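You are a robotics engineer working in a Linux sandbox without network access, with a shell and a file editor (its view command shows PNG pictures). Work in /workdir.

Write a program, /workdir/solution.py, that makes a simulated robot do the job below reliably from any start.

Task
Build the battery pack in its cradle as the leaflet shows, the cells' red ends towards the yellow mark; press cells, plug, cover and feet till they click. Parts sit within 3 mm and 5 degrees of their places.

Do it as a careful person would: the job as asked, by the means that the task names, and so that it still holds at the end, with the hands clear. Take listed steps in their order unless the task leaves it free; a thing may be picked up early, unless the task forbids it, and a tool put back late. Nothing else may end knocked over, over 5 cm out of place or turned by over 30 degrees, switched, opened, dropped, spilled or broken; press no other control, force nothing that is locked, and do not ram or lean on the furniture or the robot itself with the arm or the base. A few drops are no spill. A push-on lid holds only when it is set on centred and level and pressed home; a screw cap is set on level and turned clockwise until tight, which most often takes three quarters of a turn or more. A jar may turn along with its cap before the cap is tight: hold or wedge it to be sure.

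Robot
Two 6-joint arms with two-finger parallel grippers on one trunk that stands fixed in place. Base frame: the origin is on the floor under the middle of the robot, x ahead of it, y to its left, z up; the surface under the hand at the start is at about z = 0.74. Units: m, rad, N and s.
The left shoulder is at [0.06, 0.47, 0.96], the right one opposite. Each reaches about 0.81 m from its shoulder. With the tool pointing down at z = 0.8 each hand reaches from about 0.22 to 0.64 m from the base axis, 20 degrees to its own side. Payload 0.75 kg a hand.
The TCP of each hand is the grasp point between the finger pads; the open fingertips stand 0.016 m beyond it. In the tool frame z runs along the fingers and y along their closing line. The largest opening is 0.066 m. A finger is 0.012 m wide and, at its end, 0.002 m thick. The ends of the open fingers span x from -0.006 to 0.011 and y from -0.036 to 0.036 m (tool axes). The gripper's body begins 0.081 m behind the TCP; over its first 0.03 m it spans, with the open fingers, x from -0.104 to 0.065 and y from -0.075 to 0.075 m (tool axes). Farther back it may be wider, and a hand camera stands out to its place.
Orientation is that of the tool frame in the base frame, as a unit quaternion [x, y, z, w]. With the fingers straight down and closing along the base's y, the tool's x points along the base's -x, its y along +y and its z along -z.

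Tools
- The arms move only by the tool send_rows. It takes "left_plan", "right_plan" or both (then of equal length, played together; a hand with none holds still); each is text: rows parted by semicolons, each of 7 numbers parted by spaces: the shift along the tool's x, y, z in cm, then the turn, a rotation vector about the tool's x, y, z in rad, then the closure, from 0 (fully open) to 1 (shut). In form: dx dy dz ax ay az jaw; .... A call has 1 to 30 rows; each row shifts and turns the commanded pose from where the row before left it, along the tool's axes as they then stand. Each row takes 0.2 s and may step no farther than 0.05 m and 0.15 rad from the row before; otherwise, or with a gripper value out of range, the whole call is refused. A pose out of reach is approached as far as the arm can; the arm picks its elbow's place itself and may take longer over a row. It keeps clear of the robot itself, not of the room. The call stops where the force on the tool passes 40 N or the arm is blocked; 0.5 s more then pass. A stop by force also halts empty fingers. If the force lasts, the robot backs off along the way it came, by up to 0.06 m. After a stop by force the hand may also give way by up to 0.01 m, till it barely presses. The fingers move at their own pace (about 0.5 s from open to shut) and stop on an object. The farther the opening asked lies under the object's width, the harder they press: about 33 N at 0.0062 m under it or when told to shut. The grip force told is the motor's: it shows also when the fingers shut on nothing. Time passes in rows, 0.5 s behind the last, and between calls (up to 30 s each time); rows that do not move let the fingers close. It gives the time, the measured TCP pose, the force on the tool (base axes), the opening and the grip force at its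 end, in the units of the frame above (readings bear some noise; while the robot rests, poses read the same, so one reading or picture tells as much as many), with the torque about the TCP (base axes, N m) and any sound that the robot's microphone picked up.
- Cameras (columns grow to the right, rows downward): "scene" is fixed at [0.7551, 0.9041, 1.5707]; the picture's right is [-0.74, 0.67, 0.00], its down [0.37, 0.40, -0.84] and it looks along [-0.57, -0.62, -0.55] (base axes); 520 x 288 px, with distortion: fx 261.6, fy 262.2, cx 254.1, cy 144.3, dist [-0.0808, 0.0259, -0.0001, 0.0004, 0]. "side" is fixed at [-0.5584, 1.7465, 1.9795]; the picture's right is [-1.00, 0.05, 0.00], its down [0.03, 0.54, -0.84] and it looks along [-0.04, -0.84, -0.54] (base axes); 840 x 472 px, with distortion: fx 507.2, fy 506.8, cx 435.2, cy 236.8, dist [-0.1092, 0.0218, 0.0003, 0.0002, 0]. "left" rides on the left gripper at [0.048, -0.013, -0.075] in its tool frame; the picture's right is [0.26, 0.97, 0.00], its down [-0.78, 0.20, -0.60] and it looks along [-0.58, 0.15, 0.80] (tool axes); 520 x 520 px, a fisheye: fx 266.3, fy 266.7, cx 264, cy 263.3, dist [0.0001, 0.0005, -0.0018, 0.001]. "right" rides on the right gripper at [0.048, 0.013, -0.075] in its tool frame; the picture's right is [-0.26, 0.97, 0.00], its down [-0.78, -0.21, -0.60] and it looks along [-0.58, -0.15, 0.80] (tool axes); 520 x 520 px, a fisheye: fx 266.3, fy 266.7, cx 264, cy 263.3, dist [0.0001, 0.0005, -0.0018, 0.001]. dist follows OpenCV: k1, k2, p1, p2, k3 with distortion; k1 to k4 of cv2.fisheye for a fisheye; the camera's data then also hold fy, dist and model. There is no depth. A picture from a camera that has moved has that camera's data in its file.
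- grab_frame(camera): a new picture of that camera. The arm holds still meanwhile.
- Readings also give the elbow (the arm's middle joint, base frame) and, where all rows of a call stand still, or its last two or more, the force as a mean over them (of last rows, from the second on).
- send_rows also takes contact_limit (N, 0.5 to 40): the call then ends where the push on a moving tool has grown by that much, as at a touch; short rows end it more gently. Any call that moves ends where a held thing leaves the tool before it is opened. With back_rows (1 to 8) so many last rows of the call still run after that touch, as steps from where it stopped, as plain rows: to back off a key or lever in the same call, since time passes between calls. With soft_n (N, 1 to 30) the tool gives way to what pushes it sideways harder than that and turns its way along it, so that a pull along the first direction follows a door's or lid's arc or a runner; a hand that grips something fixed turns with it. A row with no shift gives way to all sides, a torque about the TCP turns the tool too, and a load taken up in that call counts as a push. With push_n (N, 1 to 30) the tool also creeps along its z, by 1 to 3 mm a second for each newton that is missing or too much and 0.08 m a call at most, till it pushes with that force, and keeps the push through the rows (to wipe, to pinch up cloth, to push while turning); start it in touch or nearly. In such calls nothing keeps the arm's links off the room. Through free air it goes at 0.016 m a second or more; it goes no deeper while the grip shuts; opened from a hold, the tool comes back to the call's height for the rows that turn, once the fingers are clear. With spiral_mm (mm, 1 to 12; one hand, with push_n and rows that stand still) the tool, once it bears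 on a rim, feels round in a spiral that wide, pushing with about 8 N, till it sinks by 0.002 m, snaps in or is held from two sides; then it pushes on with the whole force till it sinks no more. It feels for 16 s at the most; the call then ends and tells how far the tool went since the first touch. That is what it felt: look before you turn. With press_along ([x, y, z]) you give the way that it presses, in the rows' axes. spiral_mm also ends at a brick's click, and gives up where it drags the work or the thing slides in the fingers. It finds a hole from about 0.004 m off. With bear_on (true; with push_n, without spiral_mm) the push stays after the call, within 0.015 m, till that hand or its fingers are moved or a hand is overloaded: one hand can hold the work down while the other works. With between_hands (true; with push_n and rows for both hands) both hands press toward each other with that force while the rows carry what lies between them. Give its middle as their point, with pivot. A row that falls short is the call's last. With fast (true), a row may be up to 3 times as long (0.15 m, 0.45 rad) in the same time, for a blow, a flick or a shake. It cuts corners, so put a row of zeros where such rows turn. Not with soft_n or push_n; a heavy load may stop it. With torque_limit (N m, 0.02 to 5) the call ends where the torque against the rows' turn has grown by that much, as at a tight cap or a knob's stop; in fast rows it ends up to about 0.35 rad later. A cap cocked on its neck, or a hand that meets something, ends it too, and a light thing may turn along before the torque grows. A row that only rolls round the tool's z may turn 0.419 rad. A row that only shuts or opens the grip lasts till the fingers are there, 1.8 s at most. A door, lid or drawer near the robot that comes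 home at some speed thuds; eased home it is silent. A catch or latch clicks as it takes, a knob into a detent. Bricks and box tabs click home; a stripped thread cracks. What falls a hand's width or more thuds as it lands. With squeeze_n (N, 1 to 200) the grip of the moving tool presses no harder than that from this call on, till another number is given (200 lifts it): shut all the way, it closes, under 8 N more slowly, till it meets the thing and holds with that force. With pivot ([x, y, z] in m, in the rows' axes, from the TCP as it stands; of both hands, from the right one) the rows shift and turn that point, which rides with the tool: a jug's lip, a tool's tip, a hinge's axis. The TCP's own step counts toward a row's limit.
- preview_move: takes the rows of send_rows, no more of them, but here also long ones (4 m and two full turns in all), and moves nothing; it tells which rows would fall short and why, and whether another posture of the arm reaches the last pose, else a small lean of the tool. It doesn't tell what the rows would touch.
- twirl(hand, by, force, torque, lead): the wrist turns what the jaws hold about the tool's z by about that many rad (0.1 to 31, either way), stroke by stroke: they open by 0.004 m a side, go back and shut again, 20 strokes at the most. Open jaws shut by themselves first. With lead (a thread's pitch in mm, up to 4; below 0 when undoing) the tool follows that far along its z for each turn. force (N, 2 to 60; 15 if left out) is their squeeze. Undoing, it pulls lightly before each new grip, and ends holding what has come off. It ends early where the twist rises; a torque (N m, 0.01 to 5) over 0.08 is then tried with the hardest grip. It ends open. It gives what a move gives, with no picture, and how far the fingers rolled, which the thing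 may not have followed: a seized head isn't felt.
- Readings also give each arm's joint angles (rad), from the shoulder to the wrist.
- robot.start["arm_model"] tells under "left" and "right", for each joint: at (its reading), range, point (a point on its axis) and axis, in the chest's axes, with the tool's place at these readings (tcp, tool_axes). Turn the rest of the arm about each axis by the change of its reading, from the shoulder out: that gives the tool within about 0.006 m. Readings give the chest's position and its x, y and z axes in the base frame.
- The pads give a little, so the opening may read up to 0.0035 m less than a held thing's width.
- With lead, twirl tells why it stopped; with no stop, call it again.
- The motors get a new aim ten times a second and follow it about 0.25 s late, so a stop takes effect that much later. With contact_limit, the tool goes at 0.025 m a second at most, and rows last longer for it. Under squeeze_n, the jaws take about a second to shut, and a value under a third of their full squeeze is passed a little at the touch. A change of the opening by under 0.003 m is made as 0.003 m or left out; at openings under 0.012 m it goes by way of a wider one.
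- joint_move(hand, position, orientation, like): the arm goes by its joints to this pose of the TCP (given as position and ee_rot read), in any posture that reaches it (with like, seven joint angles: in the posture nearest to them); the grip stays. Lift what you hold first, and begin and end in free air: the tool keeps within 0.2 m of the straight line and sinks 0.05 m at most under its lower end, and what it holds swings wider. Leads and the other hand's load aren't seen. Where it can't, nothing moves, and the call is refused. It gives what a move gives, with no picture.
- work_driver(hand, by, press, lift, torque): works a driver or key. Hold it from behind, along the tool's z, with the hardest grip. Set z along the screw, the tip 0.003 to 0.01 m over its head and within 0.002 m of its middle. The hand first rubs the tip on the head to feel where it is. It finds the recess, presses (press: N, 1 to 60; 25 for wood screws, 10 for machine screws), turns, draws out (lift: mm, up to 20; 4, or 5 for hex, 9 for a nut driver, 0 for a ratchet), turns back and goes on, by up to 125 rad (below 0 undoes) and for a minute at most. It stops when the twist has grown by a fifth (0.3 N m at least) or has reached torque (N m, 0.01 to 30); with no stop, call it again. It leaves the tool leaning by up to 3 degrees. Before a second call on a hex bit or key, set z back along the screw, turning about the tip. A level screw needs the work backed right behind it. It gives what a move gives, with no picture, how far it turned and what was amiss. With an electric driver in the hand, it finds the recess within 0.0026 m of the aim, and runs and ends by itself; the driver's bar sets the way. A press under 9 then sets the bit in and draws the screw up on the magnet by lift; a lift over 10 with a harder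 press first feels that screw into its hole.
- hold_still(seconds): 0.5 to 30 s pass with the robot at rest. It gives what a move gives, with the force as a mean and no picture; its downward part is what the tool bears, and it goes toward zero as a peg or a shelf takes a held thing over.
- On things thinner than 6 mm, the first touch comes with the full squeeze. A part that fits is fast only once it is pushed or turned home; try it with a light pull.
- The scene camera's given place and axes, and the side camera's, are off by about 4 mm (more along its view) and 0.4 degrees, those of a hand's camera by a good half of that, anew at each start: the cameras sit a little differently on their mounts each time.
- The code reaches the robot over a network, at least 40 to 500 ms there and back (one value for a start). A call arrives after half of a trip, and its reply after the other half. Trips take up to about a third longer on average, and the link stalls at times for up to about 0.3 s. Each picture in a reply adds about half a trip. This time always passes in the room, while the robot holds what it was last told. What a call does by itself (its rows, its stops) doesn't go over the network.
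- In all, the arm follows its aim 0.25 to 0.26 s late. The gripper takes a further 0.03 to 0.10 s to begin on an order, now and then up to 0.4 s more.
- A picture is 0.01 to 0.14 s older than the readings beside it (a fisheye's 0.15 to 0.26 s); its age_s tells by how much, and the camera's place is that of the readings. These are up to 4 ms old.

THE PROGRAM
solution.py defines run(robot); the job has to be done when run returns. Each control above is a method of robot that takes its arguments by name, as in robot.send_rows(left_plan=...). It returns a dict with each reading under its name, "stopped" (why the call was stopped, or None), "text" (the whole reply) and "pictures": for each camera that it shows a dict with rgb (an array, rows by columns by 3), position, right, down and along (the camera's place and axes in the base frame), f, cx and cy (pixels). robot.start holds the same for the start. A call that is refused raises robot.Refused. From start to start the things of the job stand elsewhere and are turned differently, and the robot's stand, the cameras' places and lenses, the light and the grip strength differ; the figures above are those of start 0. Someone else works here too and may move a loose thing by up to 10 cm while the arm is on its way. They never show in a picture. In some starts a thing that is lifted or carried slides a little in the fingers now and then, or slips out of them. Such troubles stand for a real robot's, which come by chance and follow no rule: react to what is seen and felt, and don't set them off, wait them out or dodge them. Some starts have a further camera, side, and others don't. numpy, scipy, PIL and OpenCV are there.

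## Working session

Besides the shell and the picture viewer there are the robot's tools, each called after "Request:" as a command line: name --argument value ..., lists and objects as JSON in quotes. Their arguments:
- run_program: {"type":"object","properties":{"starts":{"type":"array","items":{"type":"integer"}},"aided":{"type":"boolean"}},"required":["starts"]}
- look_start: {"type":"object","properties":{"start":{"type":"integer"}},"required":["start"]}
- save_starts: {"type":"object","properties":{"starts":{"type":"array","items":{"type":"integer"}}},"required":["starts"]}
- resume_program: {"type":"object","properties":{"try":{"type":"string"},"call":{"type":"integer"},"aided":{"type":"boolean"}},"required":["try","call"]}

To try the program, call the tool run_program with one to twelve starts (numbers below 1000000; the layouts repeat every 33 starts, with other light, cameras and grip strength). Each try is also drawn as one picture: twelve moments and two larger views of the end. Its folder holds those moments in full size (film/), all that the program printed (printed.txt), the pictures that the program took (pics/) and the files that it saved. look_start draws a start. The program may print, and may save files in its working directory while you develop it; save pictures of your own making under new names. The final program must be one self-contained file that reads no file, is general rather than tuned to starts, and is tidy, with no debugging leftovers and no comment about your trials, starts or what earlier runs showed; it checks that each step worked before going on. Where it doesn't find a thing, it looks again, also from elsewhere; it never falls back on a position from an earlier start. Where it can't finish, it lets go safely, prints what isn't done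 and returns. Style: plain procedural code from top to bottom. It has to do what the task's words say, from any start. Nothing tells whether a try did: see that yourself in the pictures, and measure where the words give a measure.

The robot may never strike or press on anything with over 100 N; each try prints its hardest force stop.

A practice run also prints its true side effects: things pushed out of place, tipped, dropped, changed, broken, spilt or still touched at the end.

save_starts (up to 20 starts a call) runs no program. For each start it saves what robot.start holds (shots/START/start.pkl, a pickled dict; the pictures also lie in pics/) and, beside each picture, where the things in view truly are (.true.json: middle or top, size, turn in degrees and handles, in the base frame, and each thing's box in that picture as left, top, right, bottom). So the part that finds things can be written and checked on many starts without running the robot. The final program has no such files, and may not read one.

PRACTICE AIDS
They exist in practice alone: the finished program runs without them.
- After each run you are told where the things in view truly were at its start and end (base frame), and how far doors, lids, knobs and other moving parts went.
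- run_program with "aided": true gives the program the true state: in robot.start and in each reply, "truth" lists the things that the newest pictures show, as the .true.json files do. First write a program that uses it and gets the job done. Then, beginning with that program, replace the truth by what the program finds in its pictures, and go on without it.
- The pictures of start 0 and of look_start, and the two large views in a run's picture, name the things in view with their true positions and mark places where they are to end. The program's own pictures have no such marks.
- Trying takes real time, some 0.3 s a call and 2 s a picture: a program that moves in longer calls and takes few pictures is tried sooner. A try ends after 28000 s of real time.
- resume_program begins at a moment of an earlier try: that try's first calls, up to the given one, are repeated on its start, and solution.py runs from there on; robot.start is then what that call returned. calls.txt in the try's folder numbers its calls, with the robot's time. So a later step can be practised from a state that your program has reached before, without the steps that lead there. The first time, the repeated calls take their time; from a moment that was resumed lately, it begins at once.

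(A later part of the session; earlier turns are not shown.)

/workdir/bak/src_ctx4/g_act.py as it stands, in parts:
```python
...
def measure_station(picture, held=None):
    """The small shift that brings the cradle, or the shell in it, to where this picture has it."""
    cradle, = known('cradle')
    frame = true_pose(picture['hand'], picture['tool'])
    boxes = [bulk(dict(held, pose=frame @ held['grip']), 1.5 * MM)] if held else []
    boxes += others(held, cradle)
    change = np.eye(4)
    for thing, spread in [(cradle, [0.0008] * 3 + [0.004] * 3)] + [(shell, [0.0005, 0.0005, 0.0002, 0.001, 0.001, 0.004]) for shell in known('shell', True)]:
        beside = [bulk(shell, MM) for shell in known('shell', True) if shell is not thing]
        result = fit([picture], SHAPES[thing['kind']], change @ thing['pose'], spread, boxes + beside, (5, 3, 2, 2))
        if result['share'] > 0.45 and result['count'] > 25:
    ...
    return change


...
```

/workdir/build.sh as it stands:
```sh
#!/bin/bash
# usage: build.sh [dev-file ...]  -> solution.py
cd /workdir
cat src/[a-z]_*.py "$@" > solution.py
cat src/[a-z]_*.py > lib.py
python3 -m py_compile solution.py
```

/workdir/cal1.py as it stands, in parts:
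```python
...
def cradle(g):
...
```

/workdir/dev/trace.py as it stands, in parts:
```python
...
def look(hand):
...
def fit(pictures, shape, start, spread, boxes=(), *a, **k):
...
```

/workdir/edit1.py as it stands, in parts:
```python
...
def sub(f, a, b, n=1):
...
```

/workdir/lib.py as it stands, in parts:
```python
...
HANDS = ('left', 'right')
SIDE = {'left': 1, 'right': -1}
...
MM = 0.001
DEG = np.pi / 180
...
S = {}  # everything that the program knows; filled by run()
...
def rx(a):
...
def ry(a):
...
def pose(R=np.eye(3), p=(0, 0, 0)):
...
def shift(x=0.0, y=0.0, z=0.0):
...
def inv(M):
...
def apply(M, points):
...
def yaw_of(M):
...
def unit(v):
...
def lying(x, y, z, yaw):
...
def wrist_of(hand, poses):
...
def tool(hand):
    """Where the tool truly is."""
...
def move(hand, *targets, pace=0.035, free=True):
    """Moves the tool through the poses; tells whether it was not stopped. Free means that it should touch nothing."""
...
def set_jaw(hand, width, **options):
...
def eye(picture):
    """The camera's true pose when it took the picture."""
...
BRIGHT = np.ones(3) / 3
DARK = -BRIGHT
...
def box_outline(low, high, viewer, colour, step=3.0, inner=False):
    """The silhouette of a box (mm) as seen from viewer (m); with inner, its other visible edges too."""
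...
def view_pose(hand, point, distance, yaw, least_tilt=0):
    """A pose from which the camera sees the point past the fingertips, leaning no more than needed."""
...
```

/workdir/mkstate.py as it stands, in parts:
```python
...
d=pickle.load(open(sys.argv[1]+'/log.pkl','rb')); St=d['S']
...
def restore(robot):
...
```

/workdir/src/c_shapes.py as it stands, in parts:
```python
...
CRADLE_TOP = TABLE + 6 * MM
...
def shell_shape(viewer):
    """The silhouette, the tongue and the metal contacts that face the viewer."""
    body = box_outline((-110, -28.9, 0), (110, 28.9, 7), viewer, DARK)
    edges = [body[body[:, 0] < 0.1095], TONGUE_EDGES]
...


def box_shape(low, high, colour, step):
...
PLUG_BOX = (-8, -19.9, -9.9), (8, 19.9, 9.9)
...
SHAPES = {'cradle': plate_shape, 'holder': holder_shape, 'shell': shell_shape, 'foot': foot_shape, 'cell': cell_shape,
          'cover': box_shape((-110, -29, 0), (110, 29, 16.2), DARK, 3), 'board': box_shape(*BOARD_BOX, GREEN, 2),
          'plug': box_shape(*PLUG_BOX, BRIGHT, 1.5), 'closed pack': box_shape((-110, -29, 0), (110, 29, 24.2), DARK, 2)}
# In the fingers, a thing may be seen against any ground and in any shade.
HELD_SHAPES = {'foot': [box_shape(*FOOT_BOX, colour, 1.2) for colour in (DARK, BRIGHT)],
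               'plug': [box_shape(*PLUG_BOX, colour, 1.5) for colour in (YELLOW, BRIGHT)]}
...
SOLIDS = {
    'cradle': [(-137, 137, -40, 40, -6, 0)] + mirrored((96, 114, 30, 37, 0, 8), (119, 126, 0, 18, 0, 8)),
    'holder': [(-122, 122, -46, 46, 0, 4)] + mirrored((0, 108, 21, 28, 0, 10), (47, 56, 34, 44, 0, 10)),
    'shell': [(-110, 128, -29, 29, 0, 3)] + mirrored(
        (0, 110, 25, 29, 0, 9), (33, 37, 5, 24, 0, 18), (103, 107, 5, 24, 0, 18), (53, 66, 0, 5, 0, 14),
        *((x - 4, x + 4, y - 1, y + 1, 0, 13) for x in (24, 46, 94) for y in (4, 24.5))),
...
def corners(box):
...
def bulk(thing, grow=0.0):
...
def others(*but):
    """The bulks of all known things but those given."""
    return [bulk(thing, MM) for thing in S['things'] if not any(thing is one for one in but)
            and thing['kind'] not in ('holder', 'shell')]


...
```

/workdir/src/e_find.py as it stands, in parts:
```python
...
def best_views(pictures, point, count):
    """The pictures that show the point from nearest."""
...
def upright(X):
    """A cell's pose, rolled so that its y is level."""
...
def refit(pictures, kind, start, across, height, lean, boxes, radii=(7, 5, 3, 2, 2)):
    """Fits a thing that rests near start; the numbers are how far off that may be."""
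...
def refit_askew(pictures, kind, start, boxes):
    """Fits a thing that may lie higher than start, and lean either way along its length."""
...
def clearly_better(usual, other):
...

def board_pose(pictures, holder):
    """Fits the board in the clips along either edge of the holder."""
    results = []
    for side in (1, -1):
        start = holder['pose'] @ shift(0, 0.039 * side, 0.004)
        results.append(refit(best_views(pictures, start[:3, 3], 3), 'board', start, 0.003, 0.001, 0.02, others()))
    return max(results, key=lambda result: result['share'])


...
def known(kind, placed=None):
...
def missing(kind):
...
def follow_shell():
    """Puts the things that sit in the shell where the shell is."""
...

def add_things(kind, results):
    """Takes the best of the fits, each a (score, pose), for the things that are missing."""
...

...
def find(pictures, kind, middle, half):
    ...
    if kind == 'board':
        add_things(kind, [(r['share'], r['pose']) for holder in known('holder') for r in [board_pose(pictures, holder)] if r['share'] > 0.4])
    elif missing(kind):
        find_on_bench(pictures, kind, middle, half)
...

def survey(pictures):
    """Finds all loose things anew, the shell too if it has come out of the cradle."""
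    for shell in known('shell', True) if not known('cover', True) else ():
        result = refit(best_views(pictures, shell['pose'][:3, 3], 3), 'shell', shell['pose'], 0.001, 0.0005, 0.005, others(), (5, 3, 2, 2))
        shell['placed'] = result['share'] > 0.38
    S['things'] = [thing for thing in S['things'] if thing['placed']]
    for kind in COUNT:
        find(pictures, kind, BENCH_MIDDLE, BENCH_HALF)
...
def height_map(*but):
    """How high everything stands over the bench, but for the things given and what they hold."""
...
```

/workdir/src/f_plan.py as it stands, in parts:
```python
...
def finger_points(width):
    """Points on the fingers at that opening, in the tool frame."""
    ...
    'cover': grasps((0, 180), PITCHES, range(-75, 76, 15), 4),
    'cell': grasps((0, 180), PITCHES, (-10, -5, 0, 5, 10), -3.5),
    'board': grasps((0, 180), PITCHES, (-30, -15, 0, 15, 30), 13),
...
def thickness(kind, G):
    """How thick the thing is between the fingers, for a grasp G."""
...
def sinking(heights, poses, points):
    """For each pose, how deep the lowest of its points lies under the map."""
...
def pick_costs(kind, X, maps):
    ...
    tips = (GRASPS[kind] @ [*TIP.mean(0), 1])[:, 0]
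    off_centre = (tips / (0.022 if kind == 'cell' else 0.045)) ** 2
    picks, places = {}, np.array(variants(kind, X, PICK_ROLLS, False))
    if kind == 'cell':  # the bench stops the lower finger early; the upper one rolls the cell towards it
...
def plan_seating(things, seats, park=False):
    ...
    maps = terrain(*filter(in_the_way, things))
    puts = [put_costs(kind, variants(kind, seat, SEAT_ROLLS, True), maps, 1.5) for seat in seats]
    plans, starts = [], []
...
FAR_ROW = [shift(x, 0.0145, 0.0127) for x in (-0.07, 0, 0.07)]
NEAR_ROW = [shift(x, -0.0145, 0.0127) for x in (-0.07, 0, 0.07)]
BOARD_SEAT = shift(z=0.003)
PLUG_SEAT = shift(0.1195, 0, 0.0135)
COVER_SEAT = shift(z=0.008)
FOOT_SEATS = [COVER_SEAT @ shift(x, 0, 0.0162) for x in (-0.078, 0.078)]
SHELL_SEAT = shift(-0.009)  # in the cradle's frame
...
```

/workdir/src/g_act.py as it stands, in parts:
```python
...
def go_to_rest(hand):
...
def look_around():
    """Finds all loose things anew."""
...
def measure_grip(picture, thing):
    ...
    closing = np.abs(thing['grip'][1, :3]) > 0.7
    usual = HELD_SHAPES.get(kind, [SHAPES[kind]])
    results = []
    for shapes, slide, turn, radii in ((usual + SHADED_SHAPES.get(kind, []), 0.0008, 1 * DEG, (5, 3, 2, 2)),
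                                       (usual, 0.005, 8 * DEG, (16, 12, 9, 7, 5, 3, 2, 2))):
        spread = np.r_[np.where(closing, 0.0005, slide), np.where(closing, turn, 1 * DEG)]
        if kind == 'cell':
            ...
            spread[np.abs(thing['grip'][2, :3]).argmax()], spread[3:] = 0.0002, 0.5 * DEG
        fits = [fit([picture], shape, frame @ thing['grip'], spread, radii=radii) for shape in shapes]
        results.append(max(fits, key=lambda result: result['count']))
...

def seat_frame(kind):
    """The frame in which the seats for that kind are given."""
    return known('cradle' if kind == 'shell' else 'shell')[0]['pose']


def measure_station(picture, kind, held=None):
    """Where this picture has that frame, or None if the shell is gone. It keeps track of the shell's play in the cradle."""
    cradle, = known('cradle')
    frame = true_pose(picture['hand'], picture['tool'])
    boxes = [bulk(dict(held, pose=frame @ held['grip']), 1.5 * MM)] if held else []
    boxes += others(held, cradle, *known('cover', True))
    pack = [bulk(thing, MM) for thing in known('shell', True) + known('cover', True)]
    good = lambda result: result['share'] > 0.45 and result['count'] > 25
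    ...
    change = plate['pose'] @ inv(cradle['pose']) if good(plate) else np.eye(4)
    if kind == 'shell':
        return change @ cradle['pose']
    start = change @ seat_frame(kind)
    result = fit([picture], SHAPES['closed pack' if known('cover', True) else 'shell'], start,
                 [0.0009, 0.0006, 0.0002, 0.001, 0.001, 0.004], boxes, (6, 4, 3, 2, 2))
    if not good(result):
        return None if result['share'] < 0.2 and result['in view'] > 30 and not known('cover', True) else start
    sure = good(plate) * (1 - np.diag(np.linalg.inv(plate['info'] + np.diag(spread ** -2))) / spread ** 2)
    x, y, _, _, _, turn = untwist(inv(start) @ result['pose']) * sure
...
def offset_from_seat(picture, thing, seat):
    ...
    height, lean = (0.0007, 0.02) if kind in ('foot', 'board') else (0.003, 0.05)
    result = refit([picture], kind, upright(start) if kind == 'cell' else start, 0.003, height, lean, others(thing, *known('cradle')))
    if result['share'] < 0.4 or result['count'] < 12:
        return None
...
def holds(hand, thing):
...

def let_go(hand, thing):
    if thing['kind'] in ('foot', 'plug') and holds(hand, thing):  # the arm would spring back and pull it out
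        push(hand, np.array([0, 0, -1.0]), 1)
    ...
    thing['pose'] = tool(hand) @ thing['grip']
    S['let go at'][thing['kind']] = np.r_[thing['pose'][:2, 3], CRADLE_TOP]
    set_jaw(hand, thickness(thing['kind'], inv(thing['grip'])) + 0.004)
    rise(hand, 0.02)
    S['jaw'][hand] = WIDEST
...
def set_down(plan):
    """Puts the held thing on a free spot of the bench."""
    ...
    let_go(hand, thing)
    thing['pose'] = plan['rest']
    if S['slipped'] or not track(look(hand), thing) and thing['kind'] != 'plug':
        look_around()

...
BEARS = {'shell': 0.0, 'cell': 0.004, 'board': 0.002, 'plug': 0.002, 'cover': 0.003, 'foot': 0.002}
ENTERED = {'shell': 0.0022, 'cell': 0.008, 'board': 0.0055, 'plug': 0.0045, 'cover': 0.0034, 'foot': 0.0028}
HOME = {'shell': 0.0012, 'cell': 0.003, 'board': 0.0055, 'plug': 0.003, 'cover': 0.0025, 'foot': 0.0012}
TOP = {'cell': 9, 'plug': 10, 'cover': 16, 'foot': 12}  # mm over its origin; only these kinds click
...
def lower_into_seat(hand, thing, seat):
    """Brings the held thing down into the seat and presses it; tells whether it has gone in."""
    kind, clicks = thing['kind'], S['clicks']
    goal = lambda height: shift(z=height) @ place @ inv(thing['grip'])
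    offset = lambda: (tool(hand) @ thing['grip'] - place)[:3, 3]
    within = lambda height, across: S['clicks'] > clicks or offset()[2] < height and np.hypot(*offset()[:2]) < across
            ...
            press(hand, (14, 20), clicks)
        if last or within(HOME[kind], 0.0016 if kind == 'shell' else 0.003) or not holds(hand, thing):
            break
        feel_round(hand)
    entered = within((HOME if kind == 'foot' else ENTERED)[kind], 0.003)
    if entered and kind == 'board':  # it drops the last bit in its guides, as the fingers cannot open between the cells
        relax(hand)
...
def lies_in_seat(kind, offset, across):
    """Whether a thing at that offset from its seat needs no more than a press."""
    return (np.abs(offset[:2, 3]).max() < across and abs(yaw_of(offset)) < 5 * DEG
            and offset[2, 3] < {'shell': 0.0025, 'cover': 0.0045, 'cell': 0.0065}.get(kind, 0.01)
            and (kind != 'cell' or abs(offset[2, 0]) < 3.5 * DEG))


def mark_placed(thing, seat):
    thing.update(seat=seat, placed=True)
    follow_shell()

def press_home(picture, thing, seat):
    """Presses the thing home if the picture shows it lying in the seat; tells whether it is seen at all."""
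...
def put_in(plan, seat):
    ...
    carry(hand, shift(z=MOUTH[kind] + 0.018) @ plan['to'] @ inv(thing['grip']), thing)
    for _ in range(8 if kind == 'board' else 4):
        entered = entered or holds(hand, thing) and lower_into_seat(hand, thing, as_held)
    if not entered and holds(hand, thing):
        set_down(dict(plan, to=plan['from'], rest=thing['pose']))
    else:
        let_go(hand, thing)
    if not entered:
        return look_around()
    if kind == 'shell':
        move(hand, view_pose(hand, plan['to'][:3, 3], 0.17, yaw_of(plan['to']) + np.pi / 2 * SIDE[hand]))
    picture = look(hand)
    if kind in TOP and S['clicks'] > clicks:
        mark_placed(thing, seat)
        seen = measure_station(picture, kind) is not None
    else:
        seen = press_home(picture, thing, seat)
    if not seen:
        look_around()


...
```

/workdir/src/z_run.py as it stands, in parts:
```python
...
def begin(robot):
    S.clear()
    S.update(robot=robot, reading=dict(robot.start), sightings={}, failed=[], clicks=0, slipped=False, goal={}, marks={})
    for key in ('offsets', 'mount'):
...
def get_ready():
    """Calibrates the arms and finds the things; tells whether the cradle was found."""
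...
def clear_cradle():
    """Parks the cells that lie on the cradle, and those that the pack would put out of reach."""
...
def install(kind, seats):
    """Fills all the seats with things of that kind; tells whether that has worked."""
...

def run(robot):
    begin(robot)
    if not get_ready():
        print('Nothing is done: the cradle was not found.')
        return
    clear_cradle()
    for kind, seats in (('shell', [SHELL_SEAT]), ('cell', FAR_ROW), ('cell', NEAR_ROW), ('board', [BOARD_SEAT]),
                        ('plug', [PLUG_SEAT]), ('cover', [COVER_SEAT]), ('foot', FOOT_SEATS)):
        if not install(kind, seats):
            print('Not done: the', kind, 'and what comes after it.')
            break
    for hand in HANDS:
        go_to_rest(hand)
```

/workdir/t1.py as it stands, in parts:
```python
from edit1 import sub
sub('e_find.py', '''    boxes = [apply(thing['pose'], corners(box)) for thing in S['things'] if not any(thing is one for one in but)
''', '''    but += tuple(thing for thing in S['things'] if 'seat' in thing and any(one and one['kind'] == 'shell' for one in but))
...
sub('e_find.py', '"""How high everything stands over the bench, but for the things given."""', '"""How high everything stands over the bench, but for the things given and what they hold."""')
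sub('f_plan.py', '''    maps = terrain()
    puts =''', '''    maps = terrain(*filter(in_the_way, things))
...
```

```bash
cd /workdir; cat dev/drops.py; for r in 024_start29 024_start36 019_start15 019_start12 021_start54; do echo $r; tail -1 runs/$r/printed.txt | cut -c1-260; done; grep -A12 "PLAN board" runs/024_start29/notes.txt | cut -c1-110 | head -24
```

```text
LIMIT[:] = 12, 16
_carry = carry
DROPS = {'shell': 1, 'cell': 3, 'cover': 1}
def carry(hand, goal, thing):
    rng = CUR.setdefault('rng', np.random.default_rng(int(abs(S['cradle'][1, 3]) * 1e7)))
    kind = thing['kind']
    if not CUR['plan']['spot'] and DROPS.get(kind) and rng.random() < (0.25 + 0.08 * len(known('cell', True)) if kind == 'cell' else 0.7):
        DROPS[kind] -= 1
        path = [tool(hand)] + route(hand, tool(hand), goal, 0.005)
        way = np.linalg.norm((goal - tool(hand))[:2, 3])
        back = rng.uniform(0, 0.05 if kind == 'cell' else 0.1)
        spot = path[int(max(0, 1 - back / (way + 1e-6)) * (len(path) - 1))].copy(); spot[2, 3] = goal[2, 3] + 0.008
        _carry(hand, pulled_in(hand, spot), thing)
        if holds(hand, thing):
            set_jaw(hand, opening(hand) + 0.008); set_jaw(hand, 0); S['slipped'] = True
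            note('DROP', kind, tool(hand)[:3, 3] * 1000); EVENTS.append('DROP')
        return False
    return _carry(hand, goal, thing)
024_start29
S1116112 slip S1116112 sh+ ce+ slip S1116112 ce+ ce+ ce+ ce+ slip S1116112 ce+ S1116012 bo- S1116012 S1116012 S1116012 cpu 72
024_start36
S1116112 anchor spiral anchor spiral anchor spiral sh+ slip S1116112 ce+ ce+ slip S1116112 ce- anchor spiral ce+ slip S1116112 ce+ ce+ S1116112 anchor spiral ce+ anchor spiral bo+ anchor spiral anchor spiral pl+ anchor spiral co+ anchor spiral fo+ fo+ cpu 72
019_start15
S1116112 slip S1116112 sh+ ce+ ce+ ce+ ce+ ce+ slip S1116112 ce+ bo+ pl+ slip S1116112 tips- co- anchor S1106112 S1106112 S1106112 S1106112 cpu 135
019_start12
S1116112 S1116112 sh+ ce+ ce+ ce+ ce+ ce+ ce+ bo+ pl+ slip S1116112 co- co+ fo+ fo+ cpu 112
021_start54
S1116112 slip S1116112 sh- sh+ ce+ ce+ ce+ ce+ S1116112 ce- ce+ ce+ bo- bo+ S1116112 pl+ co+ fo+ fo+ cpu 111
[503|89] PLAN board left seat0 cost 1.9 lean 12 11 from [390.   49.1 745. ] to [488.3  57.4 748.8]
[505|90]  track True [-0.3  1.5 -0.2 -1.3  0.  -0.8] 115 0.91
[507|90]  settle [ 1.4 -1.9  3.1] [-0.3 -0.3 -0.3]
[507|91]  track True [ 0.9  0.3 -0.3 -0.1 -0.   0. ] 62 0.52
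[509|91]  settle [-0.4 -1.1 -0.1] [-0.1 -0.3  0. ]
[510|91]  settle [-0.4  0.  -0.5] [-0.1 -0.2  0.1]
[513|92]  grip True [ 0.  -0.5  0.1 -0.3 -0.1 -0.1] [(52, 0.69), (59, 0.79), (51, 0.7)] w 0.5
[513|92] TAKE True [-26.    0.4  12.1 -34.2   0.3  15.3]
[516|93]  grip True [-0.   0.   0.   0.1 -0.  -0. ] [(33, 0.44), (52, 0.69), (32, 0.43)] w 0.5
[516|93]  station [ 0.   0.5  1.2  0.   0.1 -0.1] play [ 0.  0. -0.] [(65, 1.0), (77, 1.0)]
[517|93]  settle [-0.3  2.5 -2.8] [0.2 0.6 0.1]
[517|94]  grip True [ 0.  -0.   0.   0.2  0.2  0.1] [(51, 0.68), (58, 0.78), (53, 0.71)] w 0.5
[517|94]  station [ 0.   0.4  1.3  0.   0.1 -0.1] play [ 0.  -0.1 -0. ] [(55, 0.98), (66, 1.0)]
```

```bash
cd /workdir; for f in $(grep -l "heard: pop" runs/0{21,24,29,30}*/notes.txt); do echo "== $f"; grep -h -B7 -A2 "heard: pop" $f | cut -c1-105 | head -12; done 2>&1 | head -50; grep -n -B6 -A3 "pop" runs/030_start102/calls.txt | cut -c1-260 | head -30
```

```text
== runs/024_start28/notes.txt
[812|115]   push spiral [-0.8 -0.1  4.4] 0
[814|115]   push 3 [-1.6 -0.6  0.2] 1.6
[815|115]   push 8 [-1.5 -0.5 -1. ] 11.9
[817|115]   push 14 [-1.3 -0.2 -1.4] 19.9
[818|115]   SAID heard: snap
[818|115]   push 20 [-1.3  0.1 -1.7] 23.7
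[818|115] LOWER True clicks 1
[820|115]   SAID heard: pop
[824|116]  station [ 0.6  0.6  1.3 -0.  -0.1  0.2] play [ 0.6 -0.   0.2] [(129, 0.73), (243, 0.87)]
[824|116]  offset [ 1.1 -0.5  2.4  0.1 -2.8 -1.4] 30 0.50
== runs/024_start34/notes.txt
[638|100]  grip True [-0.1 -0.1  0.   0.1  0.   0. ] [(0, 0.0), (25, 0.71), (14, 0.38), (25, 0.71)] w 12.
[638|100]  station [-0.7  0.3  1.  -0.   0.   0.2] play [-0.1  0.   0.1] [(66, 0.92), (112, 1.0)]
[640|100]  settle [0.7 0.3 0.4] [ 0.1 -0.   0.1]
[643|100]   push 3 [ 0.6 -0.4 -0.6] 11.2
[644|100]   SAID heard: snap
[644|100]   push 8 [ 0.7 -0.4 -1.5] 16.4
[644|100] LOWER True clicks 1
[645|100]   SAID heard: pop
[650|101]  station [-0.1  0.1  1.2 -0.   0.   0.1] play [0.1 0.2 0. ] [(123, 0.85), (181, 0.93)]
[650|101]  offset [-0.9  0.   2.9  0.3  0.4  0. ] 30 0.50
== runs/029_start56/notes.txt
[970|151]  settle [ 1.2 -1.7  3.5] [-0.2 -0.3 -0. ]
[970|152]  track True [-1.   0.5  1.6  0.   0.5  0.1] 74 0.87
[972|152]  settle [ 0.8 -0.7  1.9] [-0.  -0.2  0. ]
[976|152]  settle [0.1 0.2 0.2] [0.2 0.  0. ]
[978|153]  grip True [-0.5 -0.1 -0.7 -0.   0.7  0.1] [(30, 0.65), (35, 0.78)] w 17.0
[978|153] TAKE True [-13.7   0.1  -3.7  -5.5   0.1  -0.5]
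[981|153]   STOP stopped in row 11 (left hand): the force on the tool passed its limit at 40 N (the readi
[983|153]   SAID heard: pop
[986|154]  grip True [-1.3  0.2 -1.5 -0.   6.8 -0.8] [(16, 0.36), (36, 0.78)] w 17.0
[986|154]  station [ 0.2 -0.3  0.2 -0.  -0.   0. ] play [0. 0. 0.] [(47, 0.57), (11, 0.13)]
== runs/029_start72/notes.txt
[531|68]   push 21 [ 4.9  7.  11.4] 24.9
[532|68]   SAID heard: snap
[532|68]   push 26 [3.1 8.6 1.5] 25.7
[535|68] TIPS True
[535|68] HOME True
[535|68] PLAN cell left seat0 cost 1.8 lean 15 13 from [405.7 281.6 750.4] to [475.6   3.7 757.9]
[540|69]  track True [ 0.4  0.  -0.2 -0.   0.1 -0.5] 77 0.91
[542|69]   SAID heard: pop
[542|69]  settle [ 1.6 -1.  -2.7] [ 0.3  0.2 -0. ]
[542|70]  track False [  4.8 -11.7   0.2  -0.   -0.5  -9.2] 32 0.38
== runs/030_start102/notes.txt
[1056|125]  settle [-0.3 -0.   0.1] [ 0.2  0.1 -0. ]
[1060|125]   push 3 [-1.   0.8  1.6] 3.7
[1062|125]   push 8 [-1.   0.7  0.8] 11.4
[1063|125]   push 14 [-0.  -0.1 -0.8] 19.9
[1065|125]   SAID heard: snap
```

```bash
cd /workdir; grep -h -B4 -A9 "heard: pop" runs/030_start102/notes.txt | cut -c1-115; grep "TAKE\|PLAN" runs/030_start102/notes.txt | tail -2 | cut -c1-130;  tail -3 runs/030_start102/calls.txt | cut -c1-200; awk '$0 ~ /106[3-9]|107[0-2]/' runs/030_start102/calls.txt | cut -c1-150 | tail -12
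```

```text
[1063|125]   push 14 [-0.  -0.1 -0.8] 19.9
[1065|125]   SAID heard: snap
[1065|125]   push 20 [ 0.  -0.2 -1.5] 27.5
[1065|125] LOWER True clicks 1
[1066|125]   SAID heard: pop
[1066|125]   push 1.0 [ 0.4 -0.3  0.3] 4.9
[1071|126]  station [-0.   0.3  1.2  0.  -0.   0. ] play [ 0.1 -0.   0. ] [(113, 0.99), (191, 1.0)]
[1071|126]  offset [ 0.1 -0.3  1.5  0.3  0.3  1. ] 42 0.70
[1084|126]  settle [-0.3 -0.2  1.8] [-0.4 -0.2 -0.1]
[1088|126]   push 4 [-5.1  2.6 17.8] 7.5
[1089|126]   SAID heard: snap
[1089|126]   push 10 [-5.5  3.4 16.2] 16.3
[1092|126] TIPS True
[1092|126] HOME True True
[1021|120] PLAN foot right seat0 cost 1.8 lean 29 29 from [ 556.5 -402.6  740. ] to [541.5 -17.9 770. ]
[1040|123] TAKE True [ 0.4  4.4  9.4  0.4 -3.8  6.2]
541 1090.5 s send_rows
542 1092.3 s send_rows
543 1097.5 s send_rows
528 1063.2 s send_rows
529 1064.9 s send_rows
530 1066.5 s send_rows
531 1067.9 s send_rows
532 1069.6 s send_rows
533 1071.2 s send_rows
534 1071.6 s grab_frame
```

```bash
cd /workdir; cp -r src bak/src_ctx8; cat edit1.py | head -12; cat > e9.py <<'E'
from edit1 import sub
# ---- shapes
sub('c_shapes.py', '''    """The silhouette, the tongue and the metal contacts that face the viewer."""
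''', '''    """The silhouette and, till the cover is on, the tongue and the metal contacts that face the viewer."""
    if known('cover', True):
        return box_outline((-110, -29, 0), (110, 29, 24.2), viewer, DARK, 2)
''')
sub('c_shapes.py', '''box_shape(*PLUG_BOX, BRIGHT, 1.5), 'closed pack': box_shape((-110, -29, 0), (110, 29, 24.2), DARK, 2)}''', '''box_shape(*PLUG_BOX, BRIGHT, 1.5)}''')
sub('c_shapes.py', '''    """The bulks of all known things but those given."""
    return [bulk(thing, MM) for thing in S['things'] if not any(thing is one for one in but)
            and thing['kind'] not in ('holder', 'shell')]
''', '''    """The bulks of all known things that may hide something, but for those given."""
    but += tuple(known('holder') + known('shell') + known('cover', True))
    return [bulk(thing, MM) for thing in S['things'] if not any(thing is one for one in but)]


def raised(kind, offset):
    """By how much that change of pose raises the thing's highest corner."""
    points = corners(SOLIDS[kind][0])
    return (apply(offset, points) - points)[:, 2].max()
''')
# ---- finding
sub('e_find.py', '''def survey(pictures):
    """Finds all loose things anew, the shell too if it has come out of the cradle."""
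    for shell in known('shell', True) if not known('cover', True) else ():
        result = refit(best_views(pictures, shell['pose'][:3, 3], 3), 'shell', shell['pose'], 0.001, 0.0005, 0.005, others(), (5, 3, 2, 2))
        shell['placed'] = result['share'] > 0.38
    S['things'] = [thing for thing in S['things'] if thing['placed']]
''', '''# The shell in the cradle: flat, or with a side or an end up on the stops.
SHELL_TILTS = ([np.eye(4)] + [shift(0, -0.027 * s) @ pose(rx(6 * s * DEG)) @ shift(0, 0.029 * s) for s in (1, -1)]
               + [shift(-0.11 * e) @ pose(ry(-1.6 * e * DEG)) @ shift(0.11 * e) for e in (1, -1)])


def check_shell(pictures, shell):
    """Checks from several sides whether the shell lies flat in the cradle; if it is not there at all, it is forgotten."""
    X, spread = shell['pose'], [0.002, 0.002, 0.002, 0.05, 0.015, 0.012]
    views, boxes = best_views(pictures, X[:3, 3], 5), others(*known('cradle'))
    results = [fit(views, shell_shape, X @ tilt, spread, boxes, (6, 4, 3, 2, 2)) for tilt in SHELL_TILTS]
    best = max(results, key=lambda result: result['count'])
    if best['share'] < 0.5:
        S['things'] = [thing for thing in S['things'] if thing is not shell]
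    elif raised('shell', inv(X) @ best['pose']) > 0.004:
        shell.update(pose=best['pose'], placed=False, checked=True)


def survey(pictures):
    """Finds all loose things anew, the shell too if it has come out of the cradle."""
    S['things'], S['doubt'] = [thing for thing in S['things'] if thing['placed']], False
    for shell in known('shell'):
        check_shell(pictures, shell)
''')
sub('e_find.py', '''def board_pose(pictures, holder):
    """Fits the board in the clips along either edge of the holder."""
    results = []
    for side in (1, -1):
        start = holder['pose'] @ shift(0, 0.039 * side, 0.004)
        results.append(refit(best_views(pictures, start[:3, 3], 3), 'board', start, 0.003, 0.001, 0.02, others()))
    return max(results, key=lambda result: result['share'])
''', '''def find_board(pictures):
    """Finds the board in the clips along either edge of the holder, or else in the shell, once it has been there."""
    starts = [holder['pose'] @ shift(0, 0.039 * side, 0.004) for holder in known('holder') for side in (1, -1)]
    results = [refit(best_views(pictures, X[:3, 3], 3), 'board', X, 0.003, 0.001, 0.02, others()) for X in starts]
    add_things('board', [(result['share'], result['pose']) for result in results if result['share'] > 0.4])
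    for shell in known('shell') if missing('board') and 'board' in S['let go at'] else ():
        X = shell['pose'] @ BOARD_SEAT
        result = refit_askew(best_views(pictures, X[:3, 3], 4), 'board', X, others())
        add_things('board', [(1, result['pose'])] if result['share'] > 0.55 else [])
''')
sub('e_find.py', '''        add_things(kind, [(r['share'], r['pose']) for holder in known('holder') for r in [board_pose(pictures, holder)] if r['share'] > 0.4])
''', '''        find_board(pictures)
''')
# ---- planning
sub('f_plan.py', '''    off_centre = (tips / (0.022 if kind == 'cell' else 0.045)) ** 2
''', '''    off_centre = (tips / {'cell': 0.022, 'shell': 0.036 / np.sqrt(1 + len(known('cell', True)))}.get(kind, 0.045)) ** 2
''')
sub('f_plan.py', '''maps, 1.5) for seat in seats]''', '''maps, 2.5 if kind == 'shell' else 1.5) for seat in seats]''')
sub('f_plan.py', '''(-10, -5, 0, 5, 10), -3.5)''', '''(-10, -5, 0, 5, 10), -3.2)''')
# ---- acting
sub('g_act.py', '''    usual = HELD_SHAPES.get(kind, [SHAPES[kind]])
    results = []
''', '''    usual = HELD_SHAPES.get(kind, [SHAPES[kind]])
    thing['pose'] = frame @ thing['grip']
    follow_shell()
    boxes, results = others() if kind == 'shell' else (), []
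''')
sub('g_act.py', '''shape, frame @ thing['grip'], spread, radii=radii)''', '''shape, thing['pose'], spread, boxes, radii)''')
sub('g_act.py', '''    boxes += others(held, cradle, *known('cover', True))
''', '''    boxes += others(held, cradle)
''')
sub('g_act.py', '''    result = fit([picture], SHAPES['closed pack' if known('cover', True) else 'shell'], start,
                 [0.0009, 0.0006, 0.0002, 0.001, 0.001, 0.004], boxes, (6, 4, 3, 2, 2))
    if not good(result):
        return None if result['share'] < 0.2 and result['in view'] > 30 and not known('cover', True) else start
''', '''    result = fit([picture], shell_shape, start, [0.0009, 0.0006, 0.0002, 0.001, 0.001, 0.004], boxes, (6, 4, 3, 2, 2))
    S['doubt'] |= result['share'] < 0.6 and result['in view'] > 30
    if not good(result):
        return None if result['share'] < 0.2 and result['in view'] > 30 and not known('cover', True) else start
''')
sub('g_act.py', '''    result = refit([picture], kind, upright(start) if kind == 'cell' else start, 0.003, height, lean, others(thing, *known('cradle')))
''', '''    boxes = others(thing, *known('cradle'))
    result = refit([picture], kind, upright(start) if kind == 'cell' else start, 0.003, height, lean, boxes)
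    if kind == 'board' and result['share'] < 0.75:
        result = clearly_better(result, refit_askew([picture], kind, start, boxes))
''')
sub('g_act.py', '''def let_go(hand, thing):
''', '''def widest_release(hand, thing):
    """The opening to let go with: as wide as there is room for, since a finger that grazes the pack on its way up tips it."""
    widths, heights = thickness(thing['kind'], inv(thing['grip'])) + np.arange(4, 27, 2) * MM, height_map(thing)
    depths = np.maximum.accumulate([max(sinking(heights, tool(hand)[None], finger_points(width))[0], 0) for width in widths])
    return widths[max((depths < depths[0] + 0.3 * MM).sum() - 3, 0)]


def let_go(hand, thing):
''')
sub('g_act.py', '''    S['let go at'][thing['kind']] = np.r_[thing['pose'][:2, 3], CRADLE_TOP]
    set_jaw(hand, thickness(thing['kind'], inv(thing['grip'])) + 0.004)
''', '''    S['let go at'][thing['kind']] = np.r_[thing['pose'][:2, 3], CRADLE_TOP]
    set_jaw(hand, widest_release(hand, thing))
''')
sub('g_act.py', '''ENTERED = {'shell': 0.0022,''', '''ENTERED = {'shell': 0.0022,''')
sub('g_act.py', '''HOME = {'shell': 0.0012,''', '''HOME = {'shell': 0.0018,''')
sub('g_act.py', '''    goal = lambda height: shift(z=height) @ place @ inv(thing['grip'])
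    offset =''', '''    inward = -0.7 * MM * unit(wrist_of(hand, tool(hand))[:2])  # the arm drifts outward as it comes down
    goal = lambda height: shift(*inward, height) @ place @ inv(thing['grip'])
    offset =''')
sub('g_act.py', '''0.0016 if kind == 'shell' else 0.003) or''', '''0.0021 if kind == 'shell' else 0.003) or''')
sub('g_act.py', '''    entered = within((HOME if kind == 'foot' else ENTERED)[kind], 0.003)
''', '''    entered = within((HOME if kind == 'foot' else ENTERED)[kind], 0.006 if kind == 'cell' else 0.003)
''')
sub('g_act.py', '''    return (np.abs(offset[:2, 3]).max() < across and abs(yaw_of(offset)) < 5 * DEG
            and offset[2, 3] < {'shell': 0.0025, 'cover': 0.0045, 'cell': 0.0065}.get(kind, 0.01)
            and (kind != 'cell' or abs(offset[2, 0]) < 3.5 * DEG))


def mark_placed(thing, seat):
    thing.update(seat=seat, placed=True)
''', '''    low = offset[2, 3] < {'cover': 0.0045, 'cell': 0.0065}.get(kind, 0.01)
    if kind in ('shell', 'board'):
        low = raised(kind, offset) < 0.004
    level = kind != 'cell' or abs(offset[2, 0]) < 3.5 * DEG
    return low and level and np.abs(offset[:2, 3]).max() < across and abs(yaw_of(offset)) < 5 * DEG


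def mark_placed(thing, seat):
    thing.update(seat=seat, placed=True, pose=seat_frame(thing['kind']) @ seat)
''')
sub('g_act.py', '''        if kind == 'shell':
            thing['pose'] = seat_frame(kind) @ seat @ lying(*offset[:2, 3], 0, yaw_of(offset))
''', '')
sub('g_act.py', '''    for _ in range(8 if kind == 'board' else 4):
        entered = entered or holds(hand, thing) and lower_into_seat(hand, thing, as_held)
    if not entered and holds(hand, thing):
        set_down(dict(plan, to=plan['from'], rest=thing['pose']))
    else:
        let_go(hand, thing)
    if not entered:
        return look_around()
    if kind == 'shell':
        move(hand, view_pose(hand, plan['to'][:3, 3], 0.17, yaw_of(plan['to']) + np.pi / 2 * SIDE[hand]))
    picture = look(hand)
    if kind in TOP and S['clicks'] > clicks:
        mark_placed(thing, seat)
        seen = measure_station(picture, kind) is not None
    else:
        seen = press_home(picture, thing, seat)
    if not seen:
        look_around()
''', '''    for _ in range(8 if kind == 'board' else 4):
        entered = entered or holds(hand, thing) and lower_into_seat(hand, thing, as_held)
        S['doubt'] |= not entered  # drawing it out again may have lifted the shell
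    if not entered and holds(hand, thing):
        set_down(dict(plan, to=plan['from'], rest=plan['from']))
    else:
        let_go(hand, thing)
    if entered and kind == 'shell':  # it is checked from several sides
        mark_placed(thing, seat)
        S['doubt'] = True
    elif entered and S['clicks'] > clicks and kind in TOP:
        mark_placed(thing, seat)
        measure_station(look(hand), kind)
    elif entered and not press_home(look(hand), thing, seat):
        S['doubt'] = True
    if S['doubt']:
        look_around()
''')
sub('z_run.py', '''slipped=False, goal={}''', '''slipped=False, doubt=False, goal={}''')
sub('z_run.py', '''def run(robot):
    begin(robot)
    if not get_ready():
        print('Nothing is done: the cradle was not found.')
        return
    clear_cradle()
    for kind, seats in (('shell', [SHELL_SEAT]), ('cell', FAR_ROW), ('cell', NEAR_ROW), ('board', [BOARD_SEAT]),
                        ('plug', [PLUG_SEAT]), ('cover', [COVER_SEAT]), ('foot', FOOT_SEATS)):
        if not install(kind, seats):
            print('Not done: the', kind, 'and what comes after it.')
            break
    for hand in HANDS:
        go_to_rest(hand)
''', '''STEPS = (('the shell', 'shell', [SHELL_SEAT]), ('the far row of cells', 'cell', FAR_ROW), ('the near row of cells', 'cell', NEAR_ROW),
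         ('the board', 'board', [BOARD_SEAT]), ('the plug', 'plug', [PLUG_SEAT]), ('the cover', 'cover', [COVER_SEAT]),
         ('the feet', 'foot', FOOT_SEATS))


def build_pack():
    """Takes the leaflet's steps in their order; gives what is left undone."""
    clear_cradle()
    for step, (_, kind, seats) in enumerate(STEPS):
        if not install(kind, seats):
            return [name for name, _, _ in STEPS[step:]]
    look_around()
    return [] if install('shell', [SHELL_SEAT]) else ['the pack does not lie flat in its cradle']


def run(robot):
    begin(robot)
    if not get_ready():
        print('Nothing is done: the cradle was not found.')
        return
    undone = build_pack()
    for hand in HANDS:
        go_to_rest(hand)
    if undone:
        print('Not done:', ', '.join(undone) + '.')
''')
E
python3 e9.py && ./build.sh dev/trace.py; cat dev/boardtest.py; cat mkstate.py
```

```text
import re
def sub(f, a, b, n=1):
    s = open('src/' + f).read()
    assert s.count(a) >= 1, (f, a)
    assert n == 0 or s.count(a) == n, (f, a, s.count(a))
    open('src/' + f, 'w').write(s.replace(a, b))
def run(robot):
    np.set_printoptions(precision=1, suppress=True)
    restore(robot); hand = 'left'
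    board, = known('board'); seat = seat_frame('board') @ BOARD_SEAT
    def truth():
        t = robot.grab_frame(camera='left').get('truth') or []
        return [([int(round(1000 * v)) for v in x['centre']], x['tilt']) for x in (t['things'] if isinstance(t, dict) else t) if 'protection' in x['name']]
    off = lambda: ((tool(hand) @ board['grip'] - seat)[:3, 3] * 1000).round(1).tolist()
    home = tool(hand)
    for i in range(14):
        press(hand, (3, 8), S['clicks'])
        a = off(), truth()
        relax(hand)
        settle(hand, shift(z=0.0058) @ (seat if seat[:3, 0] @ (home @ board['grip'])[:3, 0] > 0 else seat @ pose(rz(np.pi))) @ inv(board['grip']), 0.003, 0.0016, free=False)
        a = a, off(), truth()
        set_jaw(hand, 0.006)
        b = off(), round(opening(hand) * 1000, 1), truth()
        rise(hand, 0.02)
        c = truth()
        print(i, a, '|', b, '|', c)
        if not c or abs(c[0][0][2] - 758) > 1: break
        set_jaw(hand, 0.005)
        settle(hand, shift(z=0.01) @ home, 0.001, 0.003)
        settle(hand, shift(z=0.0005) @ home, 0.003, 0.0013, 0.006, False)
        set_jaw(hand, 0)
        board['grip'] = squeezed(inv(tool(hand)) @ (seat if seat[:3, 0] @ (home @ board['grip'])[:3, 0] > 0 else seat @ pose(rz(np.pi))))
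"""./py mkstate.py run pic : writes dev/state.py, which restores S as it was at that picture"""
from off import *
import sys, base64, zlib
d=pickle.load(open(sys.argv[1]+'/log.pkl','rb')); St=d['S']
keep={k:St[k] for k in ('offsets','mount','band','cradle','strangers','bare')}
keep['strangers']=keep['strangers'][::10,::10].copy(); keep['bare']=keep['bare'][::10,::10].copy()
keep['things']=d['pics'][int(sys.argv[2])]['things']
open('dev/state.py','w').write(f'''
import base64, zlib, pickle
def restore(robot):
    S.clear()
    S.update(robot=robot, reading=dict(robot.start), sightings={{}}, failed=[], clicks=0, slipped=False, goal={{}}, marks={{}})
    S.update(pickle.loads(zlib.decompress(base64.b64decode({base64.b64encode(zlib.compress(pickle.dumps(keep)))!r}))))
    for k in ('strangers', 'bare'): S[k] = np.repeat(np.repeat(S[k], 10, 0), 10, 1)[:MAP.shape[0], :MAP.shape[1]]
    S['let go at'] = {{}}
    S['aim'] = {{hand: read_pose(hand) for hand in HANDS}}
    S['jaw'] = {{hand: 0.0 if S['reading'][hand + '_grasp_force'] > 10 else opening(hand) for hand in HANDS}}
    for hand in HANDS: anchor(hand)
''')
```

```bash
cd /workdir; cat > e10.py <<'E'
from edit1 import sub
sub('e_find.py', '''    X, spread = shell['pose'], [0.002, 0.002, 0.002, 0.05, 0.015, 0.012]
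    views, boxes = best_views(pictures, X[:3, 3], 5), others(*known('cradle'))
    results = [fit(views, shell_shape, X @ tilt, spread, boxes, (6, 4, 3, 2, 2)) for tilt in SHELL_TILTS]
    best = max(results, key=lambda result: result['count'])
    if best['share'] < 0.5:
        S['things'] = [thing for thing in S['things'] if thing is not shell]
    elif raised('shell', inv(X) @ best['pose']) > 0.004:
        shell.update(pose=best['pose'], placed=False, checked=True)
''', '''    mark_placed(shell, SHELL_SEAT)
    X, spread = shell['pose'], [0.002, 0.002, 0.002, 0.05, 0.015, 0.012]
    views, boxes = best_views(pictures, X[:3, 3], 5), others(*known('cradle'))
    results = [fit(views, shell_shape, X @ tilt, spread, boxes, (6, 4, 3, 2, 2)) for tilt in SHELL_TILTS]
    best = max(results, key=lambda result: result['count'])
    if best['share'] < 0.5:
        S['things'] = [thing for thing in S['things'] if thing is not shell]
    elif raised('shell', inv(X) @ best['pose']) > 0.004:
        shell.update(pose=best['pose'], placed=False, checked=True)
        follow_shell()
''')
sub('e_find.py', '''[thing for thing in S['things'] if thing['placed']], False''', '''[thing for thing in S['things'] if thing['placed'] or 'seat' in thing], False''')
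sub('g_act.py', '''def mark_placed(thing, seat):
    thing.update(seat=seat, placed=True, pose=seat_frame(thing['kind']) @ seat)
    follow_shell()


''', '')
sub('g_act.py', '''def seat_frame(kind):
    """The frame in which the seats for that kind are given."""
    return known('cradle' if kind == 'shell' else 'shell')[0]['pose']


''', '')
sub('e_find.py', '''def add_things(kind, results):''', '''def seat_frame(kind):
    """The frame in which the seats for that kind are given."""
    return known('cradle' if kind == 'shell' else 'shell')[0]['pose']


def mark_placed(thing, seat):
    thing.update(seat=seat, placed=True, pose=seat_frame(thing['kind']) @ seat)
    follow_shell()


def add_things(kind, results):''')
sub('g_act.py', '''    thing['pose'] = plan['rest']
''', '''    thing['pose'] = plan['rest']
    follow_shell()
''')
E
python3 e10.py
python3 - <<'E'
s=open('/workdir/mkstate.py').read()
s=s.replace("keep['things']=d['pics'][int(sys.argv[2])]['things']","keep['things']=St['things'] if sys.argv[2]=='end' else d['pics'][int(sys.argv[2])]['things']")
s=s.replace("slipped=False,","slipped=False, doubt=False,")
s=s.replace("    S['let go at'] = {{}}\n","    S['let go at'] = {{}}\n    for t in S['things']:\n        if 'seat' in t: t['seat'] = next(s for s in FAR_ROW + NEAR_ROW + FOOT_SEATS + [BOARD_SEAT, PLUG_SEAT, COVER_SEAT, SHELL_SEAT] if np.allclose(s, t['seat']))\n")
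open('/workdir/mkstate.py','w').write(s)
E
cat > dev/cont.py <<'E'

def run(robot):
    restore(robot)
    look_around()
    print('undone', build_pack())
    for hand in HANDS: go_to_rest(hand)
E
./build.sh; ./py mkstate.py runs/030_start104 end; ./build.sh dev/state.py dev/cont.py dev/trace.py; tail -4 runs/030_start104/calls.txt; awk '$2>799 && $2<808' runs/030_start106/calls.txt
```

```text
576 1031.7 s send_rows
577 1033.0 s send_rows
578 1033.0 s grab_frame
579 1037.8 s send_rows
424 799.9 s send_rows
425 800.7 s send_rows
426 801.7 s send_rows
427 803.0 s send_rows
428 804.4 s send_rows
429 804.5 s grab_frame
```

Request:
resume_program --try "030_start104" --call 579

```text
start 104: the program ran to its end; ended at 1121 s after 66 calls; force stops 0; side effects: none; picture: runs/031_start104/film.png
truly, at the start (base frame, m): battery shell middle [0.392, 0.139, 0.747], turned -11.0 degrees; protection board middle [0.381, -0.068, 0.753], turned -86.0 degrees; battery cell middle [0.504, -0.154, 0.755], turned -64.0 degrees; battery cell middle [0.304, 0.027, 0.755], turned 43.0 degrees; battery cell middle [0.43, -0.183, 0.749], turned 98.0 degrees; battery cell middle [0.327, -0.171, 0.753], turned 98.0 degrees; battery cell middle [0.551, -0.034, 0.753], turned 148.0 degrees; battery cell middle [0.579, -0.115, 0.749], turned 132.0 degrees; plug block middle [0.457, -0.488, 0.748], turned -62.0 degrees; battery cover middle [0.433, -0.329, 0.75], turned 7.0 degrees; rubber foot middle [0.577, -0.184, 0.746], turned 1.0 degrees; rubber foot middle [0.376, -0.251, 0.746], turned 17.0 degrees; cell holder middle [0.342, -0.071, 0.745], turned -86.0 degrees; laptop drive middle [0.492, 0.275, 0.795], turned -125.0 degrees; drive holder middle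 [0.492, 0.275, 0.753], turned -125.0 degrees; leaflet middle [0.763, -0.139, 0.873], turned -102.0 degrees
truly, at the end (base frame, m): battery shell middle [0.491, -0.101, 0.753], turned -90.0 degrees; protection board middle [0.491, -0.092, 0.758], turned -90.0 degrees; battery cell middle [0.477, -0.092, 0.758], turned -90.0 degrees; battery cell middle [0.506, -0.022, 0.758], turned -90.0 degrees; battery cell middle [0.506, -0.092, 0.758], turned -90.0 degrees; battery cell middle [0.506, -0.162, 0.759], turned -90.0 degrees; battery cell middle [0.477, -0.162, 0.759], turned -89.0 degrees; battery cell middle [0.477, -0.022, 0.758], turned -89.0 degrees; plug block middle [0.491, -0.211, 0.759], turned -89.0 degrees; battery cover middle [0.491, -0.092, 0.763], turned -90.0 degrees; rubber foot middle [0.492, -0.014, 0.777], turned 89.0 degrees; rubber foot middle [0.491, -0.17, 0.777], turned -90.0 degrees; green network lead middle [0.466, 0.415, 0.743]; dusty fan middle [0.447, -0.57, 0.746], turned -78.0 degrees; laptop drive middle [0.492, 0.275, 0.795], turned -125.0 degrees; drive holder middle [0.492, 0.275, 0.753], turned -125.0 degrees
undone []
S1116112out S1116112 sh+ S1116112 clicks 0 cpu 10
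```

```bash
cd /workdir; cut -c1-150 runs/031_start104/notes.txt; ./py mkstate.py runs/030_start106 97; ./build.sh dev/state.py dev/cont.py dev/trace.py
```

```text
[1050|7] SURVEY 1116112out
[1056|7] PLAN shell right seat0 cost 0.1 lean 7 6 from [492.3 -91.9 747.9] to [493.1 -91.3 745.1]
[1060|8]  track True [ 0.4 -0.5  0.9 -0.3  0.  -0.2] 239 0.97
[1062|8]  settle [-2.4 -1.6 -3. ] [-0.7  0.7  0.1]
[1062|9]  track True [-0.   0.4  0.4 -0.3  0.1  0. ] 210 0.99
[1064|9]  settle [0.9 0.7 0.3] [ 0.1 -0.2  0.1]
[1066|9]  settle [1.1 1.2 0.7] [ 0.2 -0.2 -0.1]
[1069|10]  grip True [-1.1 -0.7 -4.2  0.9  0.1 -0.7] [(93, 0.53), (166, 0.92)] w 58.1
[1069|10] TAKE True [-4.4  0.7  6.   4.4  0.8  6.5]
[1071|11]  grip True [-0.1 -0.  -0.  -0.  -0.   0. ] [(168, 0.93), (174, 0.94)] w 58.1
[1071|11]  station [ 0.   0.8  0.2  0.   0.  -0.1] play [0. 0. 0.] [(41, 0.98)]
[1072|11]  settle [ 0.5 -0.6  0.4] [-0.1  0.1 -0.3]
[1072|12]  grip True [0.  0.  0.  0.1 0.  0. ] [(168, 0.93), (173, 0.93)] w 58.1
[1072|12]  station [ 0.   0.4  0.1  0.   0.  -0. ] play [0. 0. 0.] [(38, 0.86)]
[1076|12]  settle [ 0.5 -0.1  0. ] [ 0.   0.  -0.1]
[1079|12]   push 3 [ 0.7 -0.4  0.2] 6.6
[1080|12]   push 8 [ 0.6 -0.2 -1.9] 10.6
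[1080|12] LOWER True clicks 0
[1100|20] SURVEY 1116112
[1105|20] PUT shell True
[1116|28] SURVEY 1116112
```

Request:
resume_program --try "030_start106" --call 429

```text
start 106: the program ran to its end; ended at 1226 s after 277 calls; force stops 1, the hardest at 40 N; side effects: none; picture: runs/032_start106/film.png
truly, at the start (base frame, m): battery shell middle [0.432, 0.21, 0.747], turned 1.0 degrees; protection board middle [0.373, -0.046, 0.753], turned -96.0 degrees; battery cell middle [0.523, -0.009, 0.755], turned -120.0 degrees; battery cell middle [0.487, -0.305, 0.749], turned -24.0 degrees; battery cell middle [0.363, 0.135, 0.749], turned 32.0 degrees; battery cell middle [0.454, -0.019, 0.755], turned -108.0 degrees; battery cell middle [0.44, 0.082, 0.753], turned -175.0 degrees; battery cell middle [0.501, -0.107, 0.755], turned 120.0 degrees; plug block middle [0.587, -0.357, 0.748], turned 153.0 degrees; battery cover middle [0.387, -0.236, 0.75], turned -2.0 degrees; rubber foot middle [0.344, -0.328, 0.746], turned -101.0 degrees; rubber foot middle [0.413, -0.352, 0.746], turned -160.0 degrees; cell holder middle [0.334, -0.042, 0.745], turned -96.0 degrees; laptop drive middle [0.492, 0.325, 0.795], turned -125.0 degrees; dusty fan middle [0.447, -0.52, 0.746], turned -78.0 degrees
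truly, at the end (base frame, m): battery shell middle [0.492, -0.05, 0.753], turned -90.0 degrees; protection board middle [0.492, -0.041, 0.758], turned -90.0 degrees; battery cell middle [0.477, 0.029, 0.759], turned -90.0 degrees; battery cell middle [0.477, -0.111, 0.758], turned -90.0 degrees; battery cell middle [0.507, 0.029, 0.758], turned -90.0 degrees; battery cell middle [0.507, -0.041, 0.758], turned -90.0 degrees; battery cell middle [0.506, -0.111, 0.758], turned -89.0 degrees; battery cell middle [0.477, -0.041, 0.758], turned -89.0 degrees; plug block middle [0.492, -0.16, 0.759], turned -90.0 degrees; battery cover middle [0.492, -0.041, 0.763], turned -90.0 degrees; rubber foot middle [0.492, 0.037, 0.777], turned 90.0 degrees; rubber foot middle [0.492, -0.119, 0.777], turned 90.0 degrees; dusty fan middle [0.447, -0.52, 0.746], turned -78.0 degrees; green network lead middle [0.465, 0.465, 0.743]; laptop drive middle [0.492, 0.325, 0.795], turned -125.0 degrees; drive holder middle [0.492, 0.325, 0.753], turned -125.0 degrees
undone []
S1116112out S1116112 sh+ anchor spiral bo+ S1116112 anchor spiral pl+ slip S1116112 co- co+ fo+ fo+ S1116112 clicks 4 cpu 47
```

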